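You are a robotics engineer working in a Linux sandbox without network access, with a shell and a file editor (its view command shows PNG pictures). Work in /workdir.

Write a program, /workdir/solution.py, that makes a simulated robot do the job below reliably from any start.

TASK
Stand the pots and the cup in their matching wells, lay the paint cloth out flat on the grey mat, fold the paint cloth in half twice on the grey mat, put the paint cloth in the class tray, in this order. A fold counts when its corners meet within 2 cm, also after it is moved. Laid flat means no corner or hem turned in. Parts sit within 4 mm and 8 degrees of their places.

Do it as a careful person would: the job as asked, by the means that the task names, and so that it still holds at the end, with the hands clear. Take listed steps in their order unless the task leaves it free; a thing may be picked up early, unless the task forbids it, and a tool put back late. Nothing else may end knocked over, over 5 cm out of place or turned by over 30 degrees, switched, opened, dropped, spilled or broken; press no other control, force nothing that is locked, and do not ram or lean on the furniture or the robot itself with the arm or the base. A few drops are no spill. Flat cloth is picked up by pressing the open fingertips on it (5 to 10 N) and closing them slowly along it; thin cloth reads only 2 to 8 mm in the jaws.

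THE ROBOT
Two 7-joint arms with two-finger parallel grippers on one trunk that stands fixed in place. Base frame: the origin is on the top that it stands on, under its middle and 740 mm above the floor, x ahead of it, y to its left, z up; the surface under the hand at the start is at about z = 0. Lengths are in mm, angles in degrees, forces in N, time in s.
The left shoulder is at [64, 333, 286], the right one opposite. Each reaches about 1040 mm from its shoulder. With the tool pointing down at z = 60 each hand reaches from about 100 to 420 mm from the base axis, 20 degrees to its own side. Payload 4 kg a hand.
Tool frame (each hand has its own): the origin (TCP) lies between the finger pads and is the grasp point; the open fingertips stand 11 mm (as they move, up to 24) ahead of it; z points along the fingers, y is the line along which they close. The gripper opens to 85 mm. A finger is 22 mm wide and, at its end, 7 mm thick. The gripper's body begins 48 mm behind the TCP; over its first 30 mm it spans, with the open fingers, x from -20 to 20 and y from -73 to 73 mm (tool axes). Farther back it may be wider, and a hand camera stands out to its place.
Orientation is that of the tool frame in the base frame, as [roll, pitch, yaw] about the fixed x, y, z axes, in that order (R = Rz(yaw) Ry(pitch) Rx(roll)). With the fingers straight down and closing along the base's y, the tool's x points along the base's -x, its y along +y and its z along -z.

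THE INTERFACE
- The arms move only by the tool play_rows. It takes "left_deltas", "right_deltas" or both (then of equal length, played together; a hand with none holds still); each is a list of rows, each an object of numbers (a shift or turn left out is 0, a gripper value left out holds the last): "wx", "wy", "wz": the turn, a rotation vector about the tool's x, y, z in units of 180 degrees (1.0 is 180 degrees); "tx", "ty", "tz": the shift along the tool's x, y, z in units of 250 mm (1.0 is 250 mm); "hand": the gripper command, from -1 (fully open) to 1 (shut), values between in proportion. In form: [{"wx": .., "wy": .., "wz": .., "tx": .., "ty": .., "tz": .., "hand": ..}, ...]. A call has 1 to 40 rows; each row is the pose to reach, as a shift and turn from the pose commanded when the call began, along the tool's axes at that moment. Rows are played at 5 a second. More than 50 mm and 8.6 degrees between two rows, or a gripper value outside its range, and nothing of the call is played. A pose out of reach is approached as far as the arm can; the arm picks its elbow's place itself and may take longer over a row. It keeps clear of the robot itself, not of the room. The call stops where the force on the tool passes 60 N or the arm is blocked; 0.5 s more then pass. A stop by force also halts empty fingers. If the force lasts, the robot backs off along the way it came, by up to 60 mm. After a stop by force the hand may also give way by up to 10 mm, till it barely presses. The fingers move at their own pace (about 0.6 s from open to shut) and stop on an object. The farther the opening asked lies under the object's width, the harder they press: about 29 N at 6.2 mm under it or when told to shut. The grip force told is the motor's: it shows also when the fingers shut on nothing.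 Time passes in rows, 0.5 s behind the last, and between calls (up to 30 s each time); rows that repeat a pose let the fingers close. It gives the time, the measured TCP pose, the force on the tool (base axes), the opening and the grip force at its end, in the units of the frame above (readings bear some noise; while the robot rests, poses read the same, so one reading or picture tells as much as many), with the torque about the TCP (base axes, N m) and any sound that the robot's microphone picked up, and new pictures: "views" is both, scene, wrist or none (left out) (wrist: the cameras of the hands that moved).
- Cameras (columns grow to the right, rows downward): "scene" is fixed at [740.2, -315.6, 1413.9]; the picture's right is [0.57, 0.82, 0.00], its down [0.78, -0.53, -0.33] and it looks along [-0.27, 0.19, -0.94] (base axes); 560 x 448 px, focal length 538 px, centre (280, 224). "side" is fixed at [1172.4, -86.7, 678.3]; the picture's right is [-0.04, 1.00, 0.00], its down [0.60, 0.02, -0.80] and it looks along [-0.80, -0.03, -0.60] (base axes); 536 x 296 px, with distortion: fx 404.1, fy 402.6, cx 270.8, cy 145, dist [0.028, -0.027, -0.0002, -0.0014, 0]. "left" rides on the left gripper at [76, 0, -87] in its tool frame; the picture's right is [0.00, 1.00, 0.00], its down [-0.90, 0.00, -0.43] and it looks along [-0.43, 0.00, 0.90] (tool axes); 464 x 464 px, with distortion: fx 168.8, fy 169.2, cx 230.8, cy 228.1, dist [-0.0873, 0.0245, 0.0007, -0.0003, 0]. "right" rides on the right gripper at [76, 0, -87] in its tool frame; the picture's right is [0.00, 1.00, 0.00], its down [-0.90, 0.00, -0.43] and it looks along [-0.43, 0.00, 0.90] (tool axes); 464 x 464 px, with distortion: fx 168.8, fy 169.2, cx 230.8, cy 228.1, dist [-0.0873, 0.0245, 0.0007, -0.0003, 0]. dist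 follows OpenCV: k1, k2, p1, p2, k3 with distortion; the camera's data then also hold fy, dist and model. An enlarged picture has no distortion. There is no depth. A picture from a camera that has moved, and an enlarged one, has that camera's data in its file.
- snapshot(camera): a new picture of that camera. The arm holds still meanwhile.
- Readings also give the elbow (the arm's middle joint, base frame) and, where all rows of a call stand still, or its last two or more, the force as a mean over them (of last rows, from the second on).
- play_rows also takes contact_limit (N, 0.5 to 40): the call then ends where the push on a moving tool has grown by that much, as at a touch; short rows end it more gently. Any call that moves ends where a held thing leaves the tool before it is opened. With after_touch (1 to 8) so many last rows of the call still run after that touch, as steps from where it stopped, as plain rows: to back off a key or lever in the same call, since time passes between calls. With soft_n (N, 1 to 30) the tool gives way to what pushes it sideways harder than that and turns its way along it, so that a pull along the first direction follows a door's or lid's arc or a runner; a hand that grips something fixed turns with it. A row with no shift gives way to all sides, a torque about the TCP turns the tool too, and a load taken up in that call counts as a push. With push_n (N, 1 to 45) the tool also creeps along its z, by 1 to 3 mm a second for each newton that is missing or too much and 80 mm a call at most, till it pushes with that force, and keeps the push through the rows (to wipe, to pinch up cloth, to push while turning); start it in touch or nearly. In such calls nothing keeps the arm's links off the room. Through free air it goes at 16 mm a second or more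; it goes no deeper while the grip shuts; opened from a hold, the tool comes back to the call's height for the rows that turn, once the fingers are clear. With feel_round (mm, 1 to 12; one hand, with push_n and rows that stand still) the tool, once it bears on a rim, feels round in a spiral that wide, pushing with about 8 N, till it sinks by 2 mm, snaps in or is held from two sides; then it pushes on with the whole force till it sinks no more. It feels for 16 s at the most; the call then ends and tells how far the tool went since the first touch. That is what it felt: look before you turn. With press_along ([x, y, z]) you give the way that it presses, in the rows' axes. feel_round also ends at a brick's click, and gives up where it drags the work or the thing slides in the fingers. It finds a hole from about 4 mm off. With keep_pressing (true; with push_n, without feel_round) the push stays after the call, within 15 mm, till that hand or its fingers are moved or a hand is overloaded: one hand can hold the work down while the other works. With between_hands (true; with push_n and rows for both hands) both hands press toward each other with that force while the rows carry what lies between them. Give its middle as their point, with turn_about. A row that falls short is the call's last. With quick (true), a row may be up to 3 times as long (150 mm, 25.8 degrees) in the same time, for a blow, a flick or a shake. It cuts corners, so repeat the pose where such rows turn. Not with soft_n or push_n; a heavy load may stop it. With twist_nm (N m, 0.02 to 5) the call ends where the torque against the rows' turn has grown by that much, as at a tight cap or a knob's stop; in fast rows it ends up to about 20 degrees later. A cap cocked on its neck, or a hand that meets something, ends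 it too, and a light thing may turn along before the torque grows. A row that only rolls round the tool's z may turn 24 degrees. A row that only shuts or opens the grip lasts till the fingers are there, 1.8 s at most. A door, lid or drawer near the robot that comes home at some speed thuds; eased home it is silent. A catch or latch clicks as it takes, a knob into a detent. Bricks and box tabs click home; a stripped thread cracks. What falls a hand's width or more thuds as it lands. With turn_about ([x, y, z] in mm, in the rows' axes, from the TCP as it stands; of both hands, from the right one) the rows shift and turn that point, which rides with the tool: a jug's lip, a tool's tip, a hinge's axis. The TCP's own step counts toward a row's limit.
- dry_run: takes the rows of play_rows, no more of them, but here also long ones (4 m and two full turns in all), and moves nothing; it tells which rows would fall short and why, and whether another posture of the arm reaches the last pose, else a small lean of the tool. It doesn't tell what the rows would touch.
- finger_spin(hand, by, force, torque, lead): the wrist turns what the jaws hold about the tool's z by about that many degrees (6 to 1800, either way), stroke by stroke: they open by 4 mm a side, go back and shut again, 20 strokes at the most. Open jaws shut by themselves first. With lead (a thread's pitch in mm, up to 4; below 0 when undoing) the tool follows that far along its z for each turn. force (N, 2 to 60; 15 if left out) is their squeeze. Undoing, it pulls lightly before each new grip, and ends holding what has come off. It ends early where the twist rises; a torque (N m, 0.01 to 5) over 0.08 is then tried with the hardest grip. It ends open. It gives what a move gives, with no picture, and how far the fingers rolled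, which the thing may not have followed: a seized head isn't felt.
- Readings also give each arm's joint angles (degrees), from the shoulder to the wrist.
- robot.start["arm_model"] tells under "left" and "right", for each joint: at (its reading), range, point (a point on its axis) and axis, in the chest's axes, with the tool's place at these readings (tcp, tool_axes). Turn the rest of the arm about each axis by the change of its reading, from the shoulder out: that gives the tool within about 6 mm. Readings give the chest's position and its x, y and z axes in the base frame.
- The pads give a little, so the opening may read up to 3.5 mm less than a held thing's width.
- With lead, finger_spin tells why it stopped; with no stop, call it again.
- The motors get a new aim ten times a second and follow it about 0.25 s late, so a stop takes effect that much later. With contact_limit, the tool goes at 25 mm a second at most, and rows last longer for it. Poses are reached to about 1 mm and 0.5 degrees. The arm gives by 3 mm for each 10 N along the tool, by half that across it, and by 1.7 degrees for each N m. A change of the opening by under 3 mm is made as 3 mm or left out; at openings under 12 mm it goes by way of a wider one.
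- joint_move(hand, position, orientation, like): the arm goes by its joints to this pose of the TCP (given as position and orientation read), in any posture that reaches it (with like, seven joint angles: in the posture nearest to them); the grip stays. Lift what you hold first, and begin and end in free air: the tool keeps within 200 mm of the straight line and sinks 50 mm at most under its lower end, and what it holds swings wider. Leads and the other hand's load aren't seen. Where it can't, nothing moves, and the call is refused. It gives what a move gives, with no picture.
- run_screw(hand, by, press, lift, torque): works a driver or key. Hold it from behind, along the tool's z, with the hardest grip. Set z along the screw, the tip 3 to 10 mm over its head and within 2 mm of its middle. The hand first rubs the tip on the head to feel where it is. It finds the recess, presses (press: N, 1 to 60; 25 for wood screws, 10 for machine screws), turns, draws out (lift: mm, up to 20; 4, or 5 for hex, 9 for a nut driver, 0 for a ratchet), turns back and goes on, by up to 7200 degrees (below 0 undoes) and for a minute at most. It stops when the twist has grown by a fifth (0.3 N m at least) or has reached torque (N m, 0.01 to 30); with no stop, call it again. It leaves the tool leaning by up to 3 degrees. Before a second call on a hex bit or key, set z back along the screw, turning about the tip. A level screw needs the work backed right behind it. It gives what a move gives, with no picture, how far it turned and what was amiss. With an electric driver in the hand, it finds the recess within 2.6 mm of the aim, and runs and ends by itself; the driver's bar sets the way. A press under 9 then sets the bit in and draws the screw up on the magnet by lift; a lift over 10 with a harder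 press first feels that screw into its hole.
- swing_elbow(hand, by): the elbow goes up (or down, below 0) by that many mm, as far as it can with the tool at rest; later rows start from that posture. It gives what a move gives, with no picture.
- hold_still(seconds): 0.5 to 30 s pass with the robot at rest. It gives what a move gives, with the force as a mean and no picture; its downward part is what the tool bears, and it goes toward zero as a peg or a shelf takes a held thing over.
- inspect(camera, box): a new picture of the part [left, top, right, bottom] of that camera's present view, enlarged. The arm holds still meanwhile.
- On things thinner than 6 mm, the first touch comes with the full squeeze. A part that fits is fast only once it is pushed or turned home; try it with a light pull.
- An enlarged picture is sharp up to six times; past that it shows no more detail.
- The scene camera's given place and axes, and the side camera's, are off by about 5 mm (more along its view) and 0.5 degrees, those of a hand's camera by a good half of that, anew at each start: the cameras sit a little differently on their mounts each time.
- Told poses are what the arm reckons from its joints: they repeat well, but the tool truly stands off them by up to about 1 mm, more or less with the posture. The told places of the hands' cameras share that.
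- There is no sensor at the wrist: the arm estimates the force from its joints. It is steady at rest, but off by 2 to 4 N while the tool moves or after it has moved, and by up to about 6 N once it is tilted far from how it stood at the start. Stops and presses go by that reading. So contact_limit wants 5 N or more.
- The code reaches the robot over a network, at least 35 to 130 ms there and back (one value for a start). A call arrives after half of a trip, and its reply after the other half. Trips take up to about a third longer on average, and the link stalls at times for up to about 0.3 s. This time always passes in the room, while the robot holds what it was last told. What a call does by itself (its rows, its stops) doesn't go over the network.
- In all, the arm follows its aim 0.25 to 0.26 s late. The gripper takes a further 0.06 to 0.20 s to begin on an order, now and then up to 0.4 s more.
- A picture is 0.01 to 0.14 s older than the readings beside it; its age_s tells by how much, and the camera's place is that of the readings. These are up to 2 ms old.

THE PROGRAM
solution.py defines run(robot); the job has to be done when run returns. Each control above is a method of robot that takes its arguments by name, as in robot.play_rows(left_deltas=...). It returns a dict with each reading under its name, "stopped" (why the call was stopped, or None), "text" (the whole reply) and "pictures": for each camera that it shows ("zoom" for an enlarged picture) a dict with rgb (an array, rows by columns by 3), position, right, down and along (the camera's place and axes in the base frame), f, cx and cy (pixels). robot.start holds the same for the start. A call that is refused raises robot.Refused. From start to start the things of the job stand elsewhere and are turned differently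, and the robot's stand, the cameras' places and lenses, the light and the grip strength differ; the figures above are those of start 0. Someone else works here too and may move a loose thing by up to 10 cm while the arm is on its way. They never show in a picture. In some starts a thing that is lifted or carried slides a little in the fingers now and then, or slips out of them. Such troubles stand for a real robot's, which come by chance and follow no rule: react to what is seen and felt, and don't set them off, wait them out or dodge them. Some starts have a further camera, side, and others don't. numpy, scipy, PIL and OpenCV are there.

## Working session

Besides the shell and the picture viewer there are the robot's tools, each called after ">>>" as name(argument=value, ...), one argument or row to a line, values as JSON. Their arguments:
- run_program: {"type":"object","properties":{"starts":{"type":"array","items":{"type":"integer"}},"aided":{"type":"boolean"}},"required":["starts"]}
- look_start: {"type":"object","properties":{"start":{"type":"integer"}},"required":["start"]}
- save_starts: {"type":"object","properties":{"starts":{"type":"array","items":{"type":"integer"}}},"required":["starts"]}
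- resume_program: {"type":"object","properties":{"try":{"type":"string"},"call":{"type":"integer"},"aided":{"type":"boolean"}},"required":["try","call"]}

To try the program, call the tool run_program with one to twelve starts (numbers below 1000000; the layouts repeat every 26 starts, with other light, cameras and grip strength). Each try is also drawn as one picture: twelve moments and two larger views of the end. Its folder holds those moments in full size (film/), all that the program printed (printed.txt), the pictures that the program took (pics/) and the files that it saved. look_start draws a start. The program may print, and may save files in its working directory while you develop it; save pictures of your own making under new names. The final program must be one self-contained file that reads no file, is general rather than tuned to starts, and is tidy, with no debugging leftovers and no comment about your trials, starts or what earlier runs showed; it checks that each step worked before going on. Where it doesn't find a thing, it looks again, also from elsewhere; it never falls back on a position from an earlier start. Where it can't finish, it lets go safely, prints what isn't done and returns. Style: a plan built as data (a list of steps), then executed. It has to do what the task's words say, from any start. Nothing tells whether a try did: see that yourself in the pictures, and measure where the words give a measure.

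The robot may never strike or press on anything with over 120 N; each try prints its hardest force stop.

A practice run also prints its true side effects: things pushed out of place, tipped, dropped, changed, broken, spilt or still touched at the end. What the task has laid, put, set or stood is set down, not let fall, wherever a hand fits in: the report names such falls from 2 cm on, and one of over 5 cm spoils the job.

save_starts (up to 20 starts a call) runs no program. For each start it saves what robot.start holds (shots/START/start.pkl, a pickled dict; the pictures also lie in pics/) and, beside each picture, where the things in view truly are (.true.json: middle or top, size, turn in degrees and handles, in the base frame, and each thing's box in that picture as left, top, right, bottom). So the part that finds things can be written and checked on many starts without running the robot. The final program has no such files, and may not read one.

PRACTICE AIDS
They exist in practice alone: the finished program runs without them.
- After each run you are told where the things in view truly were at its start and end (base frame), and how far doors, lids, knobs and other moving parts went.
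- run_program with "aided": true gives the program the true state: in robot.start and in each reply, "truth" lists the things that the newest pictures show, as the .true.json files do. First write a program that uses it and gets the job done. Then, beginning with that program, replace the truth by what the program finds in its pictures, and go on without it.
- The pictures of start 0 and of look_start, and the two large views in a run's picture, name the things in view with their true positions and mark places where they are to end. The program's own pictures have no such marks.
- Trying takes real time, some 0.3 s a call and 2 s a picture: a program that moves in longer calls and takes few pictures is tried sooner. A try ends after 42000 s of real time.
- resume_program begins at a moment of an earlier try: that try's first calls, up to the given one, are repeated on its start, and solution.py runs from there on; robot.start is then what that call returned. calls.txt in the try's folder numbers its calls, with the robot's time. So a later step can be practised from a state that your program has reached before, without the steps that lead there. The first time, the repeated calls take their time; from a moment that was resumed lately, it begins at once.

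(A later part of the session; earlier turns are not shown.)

>>> run_program(
  starts=[235,236,239,241,242,244,247,249,251,252,254,257],
  aided=true,
)

```text
start 235: the program ran to its end; ended at 947 s after 375 calls; force stops 0; side effects: none; picture: runs/049_start235/film.png
truly, at the start (base frame, mm): white class paint pot middle [107.0, -225.0, 22.0], turned -111.0 degrees; yellow class paint pot middle [238.0, -199.0, 22.0], turned -129.0 degrees; red class paint pot middle [68.0, -90.0, 22.0], turned 123.0 degrees; blue class paint pot middle [411.0, -154.0, 22.0], turned -61.0 degrees; black class paint pot middle [322.0, -134.0, 22.0], turned -113.0 degrees; green rinsing cup middle [565.0, -134.0, 30.0], turned -89.0 degrees; paint cloth middle [245.0, -337.0, 22.0], its own corners [[265.0, -333.0, 1.0], [189.0, -408.0, 1.0], [326.0, -391.0, 1.0], [267.0, -185.0, 5.0]], 27% lying open; grey mat top [410.0, 170.0, 0.0], turned -90.0 degrees; class tray top [522.0, -312.0, 6.0], turned -90.0 degrees; class tray middle [495.0, -312.0, 10.0], turned -90.0 degrees
truly, at the end (base frame, mm): white class paint pot middle [403.0, -213.0, 28.0], turned -111.0 degrees; yellow class paint pot middle [402.0, -251.0, 28.0], turned -99.0 degrees; red class paint pot middle [404.0, -288.0, 28.0], turned 143.0 degrees; blue class paint pot middle [403.0, -326.0, 28.0], turned -62.0 degrees; black class paint pot middle [403.0, -365.0, 28.0], turned -112.0 degrees; green rinsing cup middle [406.0, -407.0, 36.0], turned -89.0 degrees; paint cloth middle [397.0, 117.0, 4.0], its own corners [[295.0, 321.0, 1.0], [323.0, -54.0, 1.0], [510.0, -84.0, 1.0], [485.0, 302.0, 3.0]], 75% lying open; grey mat top [410.0, 170.0, 0.0], turned -90.0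 degrees; class tray top [522.0, -312.0, 6.0], turned -90.0 degrees; teal t-shirt middle [275.0, 563.0, 31.0], its own corners (two of the hem, then the upper outer ends) [[197.0, 556.0, 1.0], [269.0, 566.0, 1.0], [325.0, 462.0, 1.0], [221.0, 638.0, 1.0]], the middle of its top edge [359.0, 539.0, 5.0], 20% lying open; folded teal t-shirt middle [531.0, 555.0, 31.0], turned -89.0 degrees; folded teal t-shirt middle [530.0, 547.0, 10.0], turned -91.0 degrees; class tray middle [495.0, -312.0, 10.0], turned -90.0 degrees
Stopped: time. Not done: lay the cloth flat on the mat; fold the cloth once; fold the cloth a second time; put the cloth in the tray; see that the pots and the cup still stand in their wells

start 236: the program ran to its end; ended at 1011 s after 375 calls; force stops 0; side effects: none; picture: runs/049_start236/film.png
truly, at the start (base frame, mm): white class paint pot middle [363.0, -70.0, 22.0], turned -87.0 degrees; yellow class paint pot middle [197.0, -161.0, 22.0], turned -43.0 degrees; red class paint pot middle [608.0, -68.0, 22.0], turned -25.0 degrees; blue class paint pot middle [234.0, -65.0, 22.0], turned -83.0 degrees; black class paint pot middle [296.0, -84.0, 22.0], turned -132.0 degrees; green rinsing cup middle [521.0, -66.0, 30.0], turned -178.0 degrees; paint cloth middle [229.0, -322.0, 22.0], its own corners [[240.0, -328.0, 1.0], [128.0, -376.0, 2.0], [305.0, -412.0, 1.0], [307.0, -189.0, 1.0]], 29% lying open; grey mat top [410.0, 220.0, 0.0], turned -90.0 degrees; class tray top [522.0, -262.0, 6.0], turned -90.0 degrees; class tray middle [495.0, -262.0, 10.0], turned -90.0 degrees
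truly, at the end (base frame, mm): white class paint pot middle [404.0, -162.0, 28.0], turned -87.0 degrees; yellow class paint pot middle [404.0, -200.0, 28.0], turned -44.0 degrees; red class paint pot middle [403.0, -237.0, 28.0], turned -25.0 degrees; blue class paint pot middle [403.0, -276.0, 28.0], turned -83.0 degrees; black class paint pot middle [404.0, -314.0, 28.0], turned -133.0 degrees; green rinsing cup middle [406.0, -356.0, 36.0], turned -178.0 degrees; paint cloth middle [470.0, 178.0, 16.0], its own corners [[474.0, 181.0, 1.0], [330.0, 171.0, 1.0], [399.0, 157.0, 1.0], [618.0, 171.0, 5.0]], 32% lying open; grey mat top [410.0, 220.0, 0.0], turned -90.0 degrees; class tray top [522.0, -262.0, 6.0], turned -90.0 degrees; teal t-shirt middle [275.0, 613.0, 31.0], its own corners (two of the hem, then the upper outer ends) [[197.0, 606.0, 1.0], [269.0, 616.0, 1.0], [325.0, 512.0, 1.0], [221.0, 688.0, 1.0]], the middle of its top edge [359.0, 589.0, 5.0], 20% lying open; folded teal t-shirt middle [531.0, 605.0, 31.0], turned -89.0 degrees; folded teal t-shirt middle [530.0, 597.0, 10.0], turned -91.0 degrees; class tray middle [495.0, -262.0, 10.0], turned -90.0 degrees
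Stopped: time. Not done: lay the cloth flat on the mat; fold the cloth once; fold the cloth a second time; put the cloth in the tray; see that the pots and the cup still stand in their wells

start 239: the program ran to its end; ended at 1010 s after 412 calls; force stops 0; side effects: none; picture: runs/049_start239/film.png
truly, at the start (base frame, mm): white class paint pot middle [204.0, -192.0, 22.0], turned 88.0 degrees; yellow class paint pot middle [373.0, -123.0, 22.0], turned 57.0 degrees; red class paint pot middle [487.0, -133.0, 22.0], turned -114.0 degrees; blue class paint pot middle [69.0, -111.0, 22.0], turned 149.0 degrees; black class paint pot middle [287.0, -138.0, 22.0], turned -106.0 degrees; green rinsing cup middle [651.0, -127.0, 30.0], turned -101.0 degrees; paint cloth middle [243.0, -375.0, 22.0], its own corners [[257.0, -384.0, 1.0], [166.0, -437.0, 1.0], [329.0, -409.0, 1.0], [273.0, -213.0, 2.0]], 29% lying open; grey mat top [410.0, 170.0, 0.0], turned -90.0 degrees; class tray top [522.0, -312.0, 6.0], turned -90.0 degrees; class tray middle [495.0, -312.0, 10.0], turned -90.0 degrees
truly, at the end (base frame, mm): white class paint pot middle [400.0, -212.0, 28.0], turned 106.0 degrees; yellow class paint pot middle [400.0, -250.0, 28.0], turned 56.0 degrees; red class paint pot middle [400.0, -287.0, 28.0], turned -115.0 degrees; blue class paint pot middle [399.0, -326.0, 28.0], turned 179.0 degrees; black class paint pot middle [399.0, -364.0, 28.0], turned -106.0 degrees; green rinsing cup middle [402.0, -407.0, 36.0], turned -101.0 degrees; paint cloth middle [366.0, 144.0, 8.0], its own corners [[444.0, 209.0, 1.0], [448.0, 215.0, 2.0], [451.0, 220.0, 2.0], [417.0, 217.0, 1.0]], 22% lying open; grey mat top [410.0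, 170.0, 0.0], turned -90.0 degrees; class tray top [519.0, -313.0, 6.0], turned -90.0 degrees; teal t-shirt middle [274.0, 563.0, 31.0], its own corners (two of the hem, then the upper outer ends) [[197.0, 556.0, 1.0], [269.0, 566.0, 1.0], [325.0, 462.0, 1.0], [220.0, 638.0, 1.0]], the middle of its top edge [359.0, 539.0, 5.0], 20% lying open; folded teal t-shirt middle [531.0, 555.0, 31.0], turned -89.0 degrees; folded teal t-shirt middle [530.0, 547.0, 10.0], turned -91.0 degrees; class tray middle [492.0, -313.0, 10.0], turned -90.0 degrees
Stopped: time. Not done: fold the cloth a second time; put the cloth in the tray; see that the pots and the cup still stand in their wells

start 241: the program ran to its end; ended at 853 s after 361 calls; force stops 0; side effects: none; picture: runs/049_start241/film.png
truly, at the start (base frame, mm): white class paint pot middle [185.0, -191.0, 22.0], turned -121.0 degrees; yellow class paint pot middle [117.0, -45.0, 22.0], turned -12.0 degrees; red class paint pot middle [605.0, -163.0, 22.0], turned -13.0 degrees; blue class paint pot middle [-2.0, -114.0, 22.0], turned 59.0 degrees; black class paint pot middle [246.0, -204.0, 22.0], turned -113.0 degrees; green rinsing cup middle [500.0, -189.0, 30.0], turned -98.0 degrees; paint cloth middle [263.0, -396.0, 22.0], its own corners [[289.0, -406.0, 1.0], [178.0, -483.0, 3.0], [347.0, -448.0, 1.0], [275.0, -240.0, 1.0]], 30% lying open; grey mat top [410.0, 120.0, 0.0], turned -90.0 degrees; class tray top [522.0, -362.0, 6.0], turned -90.0 degrees; class tray middle [495.0, -362.0, 10.0], turned -90.0 degrees
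truly, at the end (base frame, mm): white class paint pot middle [403.0, -262.0, 28.0], turned -121.0 degrees; yellow class paint pot middle [403.0, -301.0, 28.0], turned -44.0 degrees; red class paint pot middle [404.0, -339.0, 28.0], turned -12.0 degrees; blue class paint pot middle [403.0, -378.0, 28.0], turned -71.0 degrees; black class paint pot middle [404.0, -416.0, 28.0], turned -73.0 degrees; green rinsing cup middle [406.0, -457.0, 36.0], turned -98.0 degrees; paint cloth middle [518.0, -358.0, 10.0], its own corners [[459.0, -271.0, 7.0], [451.0, -264.0, 20.0], [451.0, -262.0, 10.0], [462.0, -260.0, 9.0]], 26% lying open; grey mat top [410.0, 120.0, 0.0], turned -90.0 degrees; class tray top [522.0, -363.0, 6.0], turned -90.0 degrees; teal t-shirt middle [275.0, 513.0, 31.0], its own corners (two of the hem, then the upper outer ends) [[197.0, 506.0, 1.0], [269.0, 516.0, 1.0], [325.0, 412.0, 1.0], [221.0, 588.0, 1.0]], the middle of its top edge [359.0, 489.0, 5.0], 20% lying open; folded teal t-shirt middle [531.0, 505.0, 31.0], turned -89.0 degrees; class tray middle [495.0, -363.0, 10.0], turned -90.0 degrees; folded teal t-shirt middle [530.0, 497.0, 10.0], turned -91.0 degrees

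start 242: the program ran to its end; ended at 1170 s after 532 calls; force stops 0; side effects: none; picture: runs/049_start242/film.png
truly, at the start (base frame, mm): white class paint pot middle [358.0, -126.0, 22.0], turned -65.0 degrees; yellow class paint pot middle [181.0, -221.0, 22.0], turned -147.0 degrees; red class paint pot middle [432.0, -144.0, 22.0], turned -127.0 degrees; blue class paint pot middle [281.0, -115.0, 22.0], turned 45.0 degrees; black class paint pot middle [583.0, -137.0, 22.0], turned 12.0 degrees; green rinsing cup middle [520.0, -132.0, 30.0], turned -80.0 degrees; paint cloth middle [249.0, -365.0, 23.0], its own corners [[258.0, -368.0, 1.0], [164.0, -434.0, 4.0], [336.0, -397.0, 1.0], [287.0, -205.0, 1.0]], 27% lying open; grey mat top [410.0, 170.0, 0.0], turned -90.0 degrees; class tray top [522.0, -312.0, 6.0], turned -90.0 degrees; class tray middle [495.0, -312.0, 10.0], turned -90.0 degrees
truly, at the end (base frame, mm): white class paint pot middle [404.0, -212.0, 28.0], turned -66.0 degrees; yellow class paint pot middle [402.0, -249.0, 28.0], turned -128.0 degrees; red class paint pot middle [402.0, -287.0, 28.0], turned -128.0 degrees; blue class paint pot middle [402.0, -326.0, 28.0], turned 45.0 degrees; black class paint pot middle [403.0, -364.0, 28.0], turned 99.0 degrees; green rinsing cup middle [404.0, -406.0, 36.0], turned -112.0 degrees; paint cloth middle [377.0, 109.0, 16.0], its own corners [[377.0, 183.0, 1.0], [460.0, 121.0, 6.0], [438.0, 120.0, 1.0], [406.0, 50.0, 5.0]], 24% lying open; grey mat top [410.0, 170.0, 0.0], turned -90.0 degrees; class tray top [522.0, -312.0, 6.0], turned -90.0 degrees; teal t-shirt middle [275.0, 563.0, 31.0], its own corners (two of the hem, then the upper outer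 ends) [[197.0, 556.0, 1.0], [269.0, 566.0, 1.0], [325.0, 462.0, 1.0], [221.0, 638.0, 1.0]], the middle of its top edge [359.0, 539.0, 5.0], 20% lying open; folded teal t-shirt middle [531.0, 555.0, 31.0], turned -89.0 degrees; folded teal t-shirt middle [530.0, 547.0, 10.0], turned -91.0 degrees; class tray middle [495.0, -312.0, 10.0], turned -90.0 degrees
Stopped: time. Not done: lay the cloth flat on the mat; fold the cloth once; fold the cloth a second time; put the cloth in the tray; see that the pots and the cup still stand in their wells

start 244: the program ran to its end; ended at 1002 s after 421 calls; force stops 0; side effects: none; picture: runs/049_start244/film.png
truly, at the start (base frame, mm): white class paint pot middle [304.0, -75.0, 22.0], turned -164.0 degrees; yellow class paint pot middle [88.0, -228.0, 22.0], turned 54.0 degrees; red class paint pot middle [368.0, -106.0, 22.0], turned -90.0 degrees; blue class paint pot middle [160.0, -71.0, 22.0], turned -90.0 degrees; black class paint pot middle [67.0, -90.0, 22.0], turned 82.0 degrees; green rinsing cup middle [496.0, -70.0, 30.0], turned -102.0 degrees; paint cloth middle [210.0, -327.0, 22.0], its own corners [[234.0, -326.0, 1.0], [135.0, -421.0, 1.0], [302.0, -382.0, 1.0], [250.0, -173.0, 2.0]], 30% lying open; grey mat top [360.0, 220.0, 0.0], turned -90.0 degrees; class tray top [472.0, -262.0, 6.0], turned -90.0 degrees; class tray middle [445.0, -262.0, 10.0], turned -90.0 degrees
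truly, at the end (base frame, mm): white class paint pot middle [353.0, -163.0, 28.0], turned -164.0 degrees; yellow class paint pot middle [354.0, -200.0, 28.0], turned 94.0 degrees; red class paint pot middle [354.0, -237.0, 28.0], turned -90.0 degrees; blue class paint pot middle [353.0, -276.0, 28.0], turned -90.0 degrees; black class paint pot middle [353.0, -314.0, 28.0], turned 62.0 degrees; green rinsing cup middle [355.0, -355.0, 36.0], turned -92.0 degrees; paint cloth middle [358.0, 184.0, 8.0], its own corners [[286.0, 68.0, 13.0], [355.0, 89.0, 1.0], [359.0, 237.0, 9.0], [265.0, 224.0, 9.0]], 45% lying open; grey mat top [360.0, 220.0, 0.0], turned -90.0 degrees; class tray top [472.0, -262.0, 6.0], turned -90.0 degrees; folded teal t-shirt middle [481.0, 605.0, 31.0], turned -89.0 degrees; folded teal t-shirt middle [480.0, 597.0, 10.0], turned -91.0 degrees; teal t-shirt middle [225.0, 613.0, 31.0], its own corners (two of the hem, then the upper outer ends) [[147.0, 606.0, 1.0], [219.0, 616.0, 1.0], [275.0, 512.0, 1.0], [171.0, 688.0, 1.0]], the middle of its top edge [309.0, 589.0, 5.0], 20% lying open; class tray middle [445.0, -262.0, 10.0], turned -90.0 degrees
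Stopped: time. Not done: lay the cloth flat on the mat; fold the cloth once; fold the cloth a second time; put the cloth in the tray; see that the pots and the cup still stand in their wells

start 247: the program ran to its end; ended at 1043 s after 410 calls; force stops 0; side effects: none; picture: runs/049_start247/film.png
truly, at the start (base frame, mm): white class paint pot middle [305.0, -159.0, 22.0], turned -113.0 degrees; yellow class paint pot middle [204.0, -222.0, 22.0], turned -140.0 degrees; red class paint pot middle [371.0, -145.0, 22.0], turned -104.0 degrees; blue class paint pot middle [84.0, 64.0, 22.0], turned -81.0 degrees; black class paint pot middle [90.0, -58.0, 22.0], turned -130.0 degrees; green rinsing cup middle [543.0, -123.0, 30.0], turned 70.0 degrees; paint cloth middle [273.0, -345.0, 19.0], its own corners [[287.0, -344.0, 1.0], [193.0, -434.0, 4.0], [363.0, -382.0, 1.0], [282.0, -192.0, 1.0]], 28% lying open; grey mat top [410.0, 170.0, 0.0], turned -90.0 degrees; class tray top [522.0, -312.0, 6.0], turned -90.0 degrees; class tray middle [495.0, -312.0, 10.0], turned -90.0 degrees
truly, at the end (base frame, mm): white class paint pot middle [400.0, -214.0, 28.0], turned -167.0 degrees; yellow class paint pot middle [399.0, -252.0, 28.0], turned -131.0 degrees; red class paint pot middle [400.0, -290.0, 28.0], turned -102.0 degrees; blue class paint pot middle [400.0, -328.0, 28.0], turned -27.0 degrees; black class paint pot middle [401.0, -366.0, 28.0], turned -121.0 degrees; green rinsing cup middle [403.0, -408.0, 36.0], turned 66.0 degrees; paint cloth middle [339.0, 88.0, 10.0], its own corners [[474.0, -31.0, 4.0], [231.0, 230.0, 1.0], [363.0, 219.0, 1.0], [395.0, -83.0, 2.0]], 44% lying open; grey mat top [410.0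, 170.0, 0.0], turned -90.0 degrees; class tray top [520.0, -312.0, 6.0], turned -89.0 degrees; teal t-shirt middle [274.0, 563.0, 31.0], its own corners (two of the hem, then the upper outer ends) [[197.0, 556.0, 1.0], [269.0, 566.0, 1.0], [325.0, 462.0, 1.0], [220.0, 638.0, 1.0]], the middle of its top edge [359.0, 539.0, 5.0], 20% lying open; folded teal t-shirt middle [531.0, 555.0, 31.0], turned -89.0 degrees; folded teal t-shirt middle [530.0, 547.0, 10.0], turned -91.0 degrees; class tray middle [493.0, -313.0, 10.0], turned -89.0 degrees
Stopped: time. Not done: lay the cloth flat on the mat; fold the cloth once; fold the cloth a second time; put the cloth in the tray; see that the pots and the cup still stand in their wells

start 249: the program ran to its end; ended at 947 s after 429 calls; force stops 0; side effects: none; picture: runs/049_start249/film.png
truly, at the start (base frame, mm): white class paint pot middle [195.0, -310.0, 22.0], turned -137.0 degrees; yellow class paint pot middle [62.0, -104.0, 22.0], turned -33.0 degrees; red class paint pot middle [135.0, -85.0, 22.0], turned 97.0 degrees; blue class paint pot middle [244.0, -156.0, 22.0], turned -112.0 degrees; black class paint pot middle [561.0, -119.0, 22.0], turned -37.0 degrees; green rinsing cup middle [378.0, -140.0, 30.0], turned -85.0 degrees; paint cloth middle [262.0, -329.0, 19.0], its own corners [[285.0, -328.0, 1.0], [197.0, -439.0, 3.0], [343.0, -396.0, 1.0], [261.0, -169.0, 1.0]], 29% lying open; grey mat top [410.0, 170.0, 0.0], turned -90.0 degrees; class tray top [522.0, -312.0, 6.0], turned -90.0 degrees; class tray middle [495.0, -312.0, 10.0], turned -90.0 degrees
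truly, at the end (base frame, mm): white class paint pot middle [402.0, -212.0, 28.0], turned -107.0 degrees; yellow class paint pot middle [401.0, -250.0, 28.0], turned -6.0 degrees; red class paint pot middle [402.0, -288.0, 28.0], turned 97.0 degrees; blue class paint pot middle [401.0, -327.0, 28.0], turned -113.0 degrees; black class paint pot middle [401.0, -364.0, 28.0], turned -37.0 degrees; green rinsing cup middle [403.0, -406.0, 36.0], turned -86.0 degrees; paint cloth middle [430.0, 152.0, 11.0], its own corners [[283.0, 36.0, 1.0], [484.0, 102.0, 1.0], [486.0, 249.0, 1.0], [323.0, 218.0, 1.0]], 44% lying open; grey mat top [410.0, 170.0, 0.0], turned -90.0 degrees; class tray top [521.0, -312.0, 6.0], turned -90.0 degrees; teal t-shirt middle [275.0, 563.0, 31.0], its own corners (two of the hem, then the upper outer ends) [[197.0, 556.0, 1.0], [269.0, 566.0, 1.0], [325.0, 462.0, 1.0], [221.0, 638.0, 1.0]], the middle of its top edge [359.0, 539.0, 5.0], 20% lying open; folded teal t-shirt middle [531.0, 555.0, 31.0], turned -89.0 degrees; folded teal t-shirt middle [530.0, 547.0, 10.0], turned -91.0 degrees; class tray middle [494.0, -312.0, 10.0], turned -90.0 degrees
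Stopped: time. Not done: lay the cloth flat on the mat; fold the cloth once; fold the cloth a second time; put the cloth in the tray; see that the pots and the cup still stand in their wells

start 251: the program ran to its end; ended at 969 s after 447 calls; force stops 0; side effects: none; picture: runs/049_start251/film.png
truly, at the start (base frame, mm): white class paint pot middle [257.0, 75.0, 22.0], turned -154.0 degrees; yellow class paint pot middle [232.0, -147.0, 22.0], turned 147.0 degrees; red class paint pot middle [448.0, -111.0, 22.0], turned -85.0 degrees; blue class paint pot middle [364.0, -141.0, 22.0], turned 141.0 degrees; black class paint pot middle [136.0, -195.0, 22.0], turned 6.0 degrees; green rinsing cup middle [534.0, -134.0, 30.0], turned -123.0 degrees; paint cloth middle [274.0, -324.0, 20.0], its own corners [[289.0, -325.0, 1.0], [192.0, -411.0, 3.0], [359.0, -381.0, 1.0], [281.0, -161.0, 1.0]], 31% lying open; grey mat top [410.0, 170.0, 0.0], turned -90.0 degrees; class tray top [522.0, -312.0, 6.0], turned -90.0 degrees; class tray middle [495.0, -312.0, 10.0], turned -90.0 degrees
truly, at the end (base frame, mm): white class paint pot middle [404.0, -212.0, 28.0], turned -154.0 degrees; yellow class paint pot middle [403.0, -250.0, 28.0], turned 147.0 degrees; red class paint pot middle [403.0, -289.0, 28.0], turned -86.0 degrees; blue class paint pot middle [404.0, -326.0, 28.0], turned 142.0 degrees; black class paint pot middle [404.0, -364.0, 28.0], turned 8.0 degrees; green rinsing cup middle [406.0, -405.0, 36.0], turned -122.0 degrees; paint cloth middle [321.0, 187.0, 9.0], its own corners [[254.0, 196.0, 16.0], [278.0, 9.0, 1.0], [481.0, 81.0, 1.0], [390.0, 251.0, 13.0]], 51% lying open; grey mat top [410.0,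 170.0, 0.0], turned -90.0 degrees; class tray top [522.0, -312.0, 6.0], turned -90.0 degrees; teal t-shirt middle [274.0, 563.0, 31.0], its own corners (two of the hem, then the upper outer ends) [[197.0, 556.0, 1.0], [269.0, 566.0, 1.0], [325.0, 462.0, 1.0], [220.0, 638.0, 1.0]], the middle of its top edge [359.0, 539.0, 5.0], 20% lying open; folded teal t-shirt middle [531.0, 555.0, 31.0], turned -89.0 degrees; folded teal t-shirt middle [530.0, 547.0, 10.0], turned -91.0 degrees; class tray middle [495.0, -312.0, 10.0], turned -90.0 degrees
Stopped: time. Not done: lay the cloth flat on the mat; fold the cloth once; fold the cloth a second time; put the cloth in the tray; see that the pots and the cup still stand in their wells

start 252: the program ran to its end; ended at 930 s after 460 calls; force stops 0; side effects: none; picture: runs/049_start252/film.png
truly, at the start (base frame, mm): white class paint pot middle [448.0, -122.0, 22.0], turned -71.0 degrees; yellow class paint pot middle [294.0, -128.0, 22.0], turned -163.0 degrees; red class paint pot middle [646.0, -128.0, 22.0], turned -31.0 degrees; blue class paint pot middle [113.0, -55.0, 22.0], turned 63.0 degrees; black class paint pot middle [189.0, -129.0, 22.0], turned -2.0 degrees; green rinsing cup middle [524.0, -144.0, 30.0], turned -100.0 degrees; paint cloth middle [250.0, -332.0, 20.0], its own corners [[264.0, -335.0, 1.0], [164.0, -405.0, 3.0], [328.0, -386.0, 1.0], [283.0, -177.0, 1.0]], 29% lying open; grey mat top [410.0, 170.0, 0.0], turned -90.0 degrees; class tray top [522.0, -312.0, 6.0], turned -90.0 degrees; class tray middle [495.0, -312.0, 10.0], turned -90.0 degrees
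truly, at the end (base frame, mm): white class paint pot middle [401.0, -212.0, 28.0], turned -71.0 degrees; yellow class paint pot middle [401.0, -251.0, 28.0], turned -162.0 degrees; red class paint pot middle [401.0, -289.0, 28.0], turned -31.0 degrees; blue class paint pot middle [402.0, -326.0, 28.0], turned 32.0 degrees; black class paint pot middle [402.0, -364.0, 28.0], turned 29.0 degrees; green rinsing cup middle [405.0, -406.0, 36.0], turned -99.0 degrees; paint cloth middle [521.0, -310.0, 10.0], its own corners [[459.0, -212.0, 9.0], [468.0, -211.0, 9.0], [463.0, -209.0, 11.0], [460.0, -218.0, 7.0]], 26% lying open; grey mat top [410.0, 170.0, 0.0], turned -90.0 degrees; class tray top [521.0, -312.0, 6.0], turned -90.0 degrees; teal t-shirt middle [275.0, 563.0, 31.0], its own corners (two of the hem, then the upper outer ends) [[197.0, 556.0, 1.0], [269.0, 566.0, 1.0], [325.0, 462.0, 1.0], [221.0, 638.0, 1.0]], the middle of its top edge [359.0, 539.0, 5.0], 20% lying open; folded teal t-shirt middle [531.0, 555.0, 31.0], turned -89.0 degrees; folded teal t-shirt middle [530.0, 547.0, 10.0], turned -91.0 degrees; class tray middle [494.0, -312.0, 10.0], turned -90.0 degrees

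start 254: the program ran to its end; ended at 984 s after 475 calls; force stops 0; side effects: none; picture: runs/049_start254/film.png
truly, at the start (base frame, mm): white class paint pot middle [226.0, -123.0, 22.0], turned 115.0 degrees; yellow class paint pot middle [110.0, -214.0, 22.0], turned -74.0 degrees; red class paint pot middle [536.0, -146.0, 22.0], turned 14.0 degrees; blue class paint pot middle [106.0, -146.0, 22.0], turned -71.0 degrees; black class paint pot middle [310.0, -153.0, 22.0], turned 64.0 degrees; green rinsing cup middle [433.0, -111.0, 30.0], turned -119.0 degrees; paint cloth middle [273.0, -333.0, 22.0], its own corners [[284.0, -326.0, 1.0], [182.0, -408.0, 3.0], [357.0, -364.0, 1.0], [315.0, -174.0, 1.0]], 30% lying open; grey mat top [410.0, 170.0, 0.0], turned -90.0 degrees; class tray top [522.0, -312.0, 6.0], turned -90.0 degrees; class tray middle [495.0, -312.0, 10.0], turned -90.0 degrees
truly, at the end (base frame, mm): white class paint pot middle [404.0, -212.0, 28.0], turned 116.0 degrees; yellow class paint pot middle [404.0, -249.0, 28.0], turned -75.0 degrees; red class paint pot middle [404.0, -288.0, 28.0], turned 13.0 degrees; blue class paint pot middle [403.0, -326.0, 28.0], turned -71.0 degrees; black class paint pot middle [404.0, -364.0, 28.0], turned 64.0 degrees; green rinsing cup middle [406.0, -406.0, 36.0], turned -118.0 degrees; paint cloth middle [387.0, 148.0, 20.0], its own corners [[413.0, 218.0, 1.0], [437.0, 156.0, 2.0], [424.0, 138.0, 1.0], [442.0, 222.0, 1.0]], 17% lying open; grey mat top [410.0, 170.0, 0.0], turned -90.0 degrees; class tray top [522.0, -312.0, 6.0], turned -90.0 degrees; teal t-shirt middle [275.0, 563.0, 31.0], its own corners (two of the hem, then the upper outer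 ends) [[197.0, 556.0, 1.0], [269.0, 566.0, 1.0], [325.0, 462.0, 1.0], [221.0, 638.0, 1.0]], the middle of its top edge [359.0, 539.0, 5.0], 20% lying open; folded teal t-shirt middle [531.0, 555.0, 31.0], turned -89.0 degrees; folded teal t-shirt middle [530.0, 547.0, 10.0], turned -91.0 degrees; class tray middle [495.0, -312.0, 10.0], turned -90.0 degrees
Stopped: time. Not done: fold the cloth a second time; put the cloth in the tray; see that the pots and the cup still stand in their wells

start 257: the program ran to its end; ended at 893 s after 374 calls; force stops 0; side effects: none; picture: runs/049_start257/film.png
truly, at the start (base frame, mm): white class paint pot middle [380.0, -257.0, 22.0], turned 97.0 degrees; yellow class paint pot middle [177.0, -342.0, 22.0], turned -142.0 degrees; red class paint pot middle [468.0, -257.0, 22.0], turned -100.0 degrees; blue class paint pot middle [56.0, -142.0, 22.0], turned 165.0 degrees; black class paint pot middle [236.0, -287.0, 22.0], turned 20.0 degrees; green rinsing cup middle [609.0, -221.0, 30.0], turned 96.0 degrees; paint cloth middle [268.0, -467.0, 24.0], its own corners [[279.0, -467.0, 1.0], [181.0, -535.0, 4.0], [359.0, -507.0, 1.0], [314.0, -317.0, 1.0]], 27% lying open; grey mat top [410.0, 70.0, 0.0], turned -90.0 degrees; class tray top [522.0, -412.0, 6.0], turned -90.0 degrees; class tray middle [495.0, -412.0, 10.0], turned -90.0 degrees
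truly, at the end (base frame, mm): white class paint pot middle [404.0, -312.0, 28.0], turned 96.0 degrees; yellow class paint pot middle [403.0, -351.0, 28.0], turned -73.0 degrees; red class paint pot middle [403.0, -388.0, 28.0], turned -101.0 degrees; blue class paint pot middle [403.0, -425.0, 28.0], turned -167.0 degrees; black class paint pot middle [403.0, -465.0, 28.0], turned 70.0 degrees; green rinsing cup middle [406.0, -506.0, 36.0], turned 95.0 degrees; paint cloth middle [519.0, -410.0, 9.0], its own corners [[457.0, -313.0, 12.0], [459.0, -313.0, 7.0], [456.0, -319.0, 7.0], [457.0, -314.0, 14.0]], 25% lying open; grey mat top [410.0, 70.0, 0.0], turned -90.0 degrees; class tray top [522.0, -412.0, 6.0], turned -90.0 degrees; class tray middle [495.0, -412.0, 10.0], turned -90.0 degrees; teal t-shirt middle [275.0, 463.0, 31.0], its own corners (two of the hem, then the upper outer ends) [[197.0, 456.0, 1.0], [269.0, 466.0, 1.0], [325.0, 362.0, 1.0], [221.0, 538.0, 1.0]], the middle of its top edge [359.0, 439.0, 5.0], 20% lying open; folded teal t-shirt middle [531.0, 455.0, 31.0], turned -89.0 degrees; folded teal t-shirt middle [530.0, 447.0, 10.0], turned -91.0 degrees
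```

```bash
cd /workdir && cat st3.py && python3 st3.py 049 | cut -c1-220; grep -l Traceback runs/049*/log.txt; grep -h "refused" runs/049*/log.txt | head
```

```text
import sys,re,glob
for f in sorted(glob.glob(f'runs/{sys.argv[1]}_*/log.txt')):
    out=f.split('start')[1][:-8]+':'; L=open(f).read().split('\n'); fold=False
    for i,l in enumerate(L):
        if l.startswith('DONE find the grey'): out+=' pots %d'%float(l.split()[-1])
        if l.startswith('FLAT'): out+='\n    FLAT %d'%float(l.split()[1]); fold=True
        if l.startswith('PINCH') and fold: out+=' p'+'/'.join(re.findall(r"': \(([\d.]+)",l))
        if l.startswith('FOLDED') and fold:
            ex=[round(float(x)) for x in re.search(r'\[(.*?)\]',l)[1].split()]; t=re.search(r'TRUE \((.*)\)',l); t=t[1].split(', ')[-1] if t else '?'
            out+=' '+str(ex).replace(' ','')+('' if t.isdigit() and int(t)>300 else ' T'+t)
        if l.startswith('EST') and fold: out+=' E'+l.split()[1]
        if l.startswith('MISHAP') and fold: out+=' <'+l[7:50]+'>'
        if l.startswith('SETBACK'): out+=' SETBACK %d'%float(l.split()[-1]); 
        if l.startswith('FOLDED') and '-2' in l.split(']')[0] and min(ex)<-100: fold=False
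        if l.startswith('DONE see'): out+=' ALL DONE %d'%float(l.split()[-1]); fold=False
        if l.startswith(('TROUBLE','END','Traceback')): out+=' '+l[:40]
    print(out)
235: pots 123
    FLAT 305 p2.8/2.8 [7,4,7,2] p3.7 p4.8 [-1,6,13,7] T20 E20.9 SETBACK 376 [-255,65,-242,67] T20 TROUBLE time END 946.8 9159
236: pots 138
    FLAT 505 p2.4/2.9 [12,3,9,3] p4.3 p3.1 [19,43,92,26] T189 SETBACK 601 [-247,107,-158,90] T189 TROUBLE time END 1011.0 9312
239: pots 143
    FLAT 271 p2.8/3.1 [5,3,8,2] p4.5 p6.4 [2,7,3,7] T10 E10.5 p5.3 [0,4,5,6] T7 E8.9 ALL DONE 406
    FLAT 919 p2.8/3.1 [6,4,9,3] p4.5 p6.7 TROUBLE time END 1009.6 9197
241: pots 136
    FLAT 260 p2.8/2.8 [3,2,9,1] p3.8 p6.3 [2,7,4,6] T13 E11.1 p5.2 [1,8,5,4] T10 E6.2 ALL DONE 382
    FLAT 716 p2.8/2.8 [2,2,10,2] p3.1 p4.9 [2,7,10,6] T15 E12.2 p4.9 [1,8,11,6] T12 E13.2 ALL DONE 850 END 853.1 8128
242: pots 270
    FLAT 400 p2.3/2.3 [3,2,10,3] p4.3 p5.2 [1,7,6,6] T16 E13.8 p4.3 [1,7,3,5] T12 E11.4 ALL DONE 519
    FLAT 973 p2.3/2.9 [10,2,8,2] p3.2 p3.2 [84,5,98,96] T207 SETBACK 1096 [-206,59,-136,193] T207 TROUBLE time END 1170.2 9430
244: pots 180
    FLAT 300 p3.2/2.3 [3,2,9,3] p4.3 p6.5 [2,6,4,7] T11 E11.0 p5.9 [1,9,7,5] T8 E8.9 ALL DONE 425
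    FLAT 553 p2.3/2.9 [4,3,8,2] p4.0 p3.6 [-2,4,27,31] T55 SETBACK 633 [-256,63,-227,91] T55 TROUBLE time END 1001.6 9210
247: pots 304
    FLAT 834 p2.9/2.9 [4,3,12,3] p2.4 p4.5 [-2,7,17,27] T45 SETBACK 923 [-255,67,-239,86] T45 TROUBLE time END 1043.0 9224
249: pots 138
    FLAT 317 p2.8/2.4 [1,5,10,0] p2.0 p4.0 [-2,3,10,10] T22 E22.8 SETBACK 409 [-257,62,-243,70] T22 TROUBLE time END 946.7 9286
251: pots 135
    FLAT 313 p3.2/3.2 [2,4,10,1] p3.7 p6.4 [2,4,4,8] T9 E12.3 p4.8 [0,7,5,6] T8 E10.3 ALL DONE 432
    FLAT 744 p3.7/3.9 [3,2,6,3] p2.8 p12.0 [14,55,100,-11] T188 SETBACK 826 [-240,113,-155,51] T188 TROUBLE time END 968.5 9202
252: pots 143
    FLAT 276 p3.2/3.2 [5,3,8,1] p6.8 p6.5 [3,6,4,7] T13 E10.7 p6.1 [0,8,5,5] T8 E8.4 ALL DONE 395
    FLAT 798 p3.6/3.6 [2,2,13,3] p4.3 p4.3 [1,5,5,7] T14 E13.1 p6.1 [-2,7,6,5] T11 E10.5 ALL DONE 927 END 930.1 8651
254: pots 136
    FLAT 338 p2.3/2.3 [1,2,9,4] p4.6 p4.6 [2,4,4,8] T13 E12.9 p4.9 [-3,5,18,6] T25 E37.3 SETBACK 453 [69,-60,69,-38] T25 [-182,-3,-189,25] T25
    FLAT 910 p2.3/2.3 [7,3,7,2] p4.9 TROUBLE time END 984.0 9204
257: pots 135
    FLAT 456 p2.7/2.7 [0,4,9,0] p3.4 p4.6 [1,4,4,9] T14 E15.2 p6.5 [2,1,2,9] T8 E14.4 ALL DONE 582
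    FLAT 769 p4.6/2.7 [2,2,12,1] p4.2 p5.7 [2,7,2,7] T10 E9.8 p4.6 [3,8,3,6] T7 E7.3 ALL DONE 889 END 892.5 8404
   refused inspect the box must be [left, top, right, bottom]
inspect refused the robot refused a call (the box must be [left, top, right, bottom])
   refused inspect the box must be [left, top, right, bottom]
inspect refused the robot refused a call (the box must be [left, top, right, bottom])
   refused inspect the box must be [left, top, right, bottom]
inspect refused the robot refused a call (the box must be [left, top, right, bottom])
   refused inspect the box must be [left, top, right, bottom]
inspect refused the robot refused a call (the box must be [left, top, right, bottom])
   refused inspect the box must be [left, top, right, bottom]
inspect refused the robot refused a call (the box must be [left, top, right, bottom])
```

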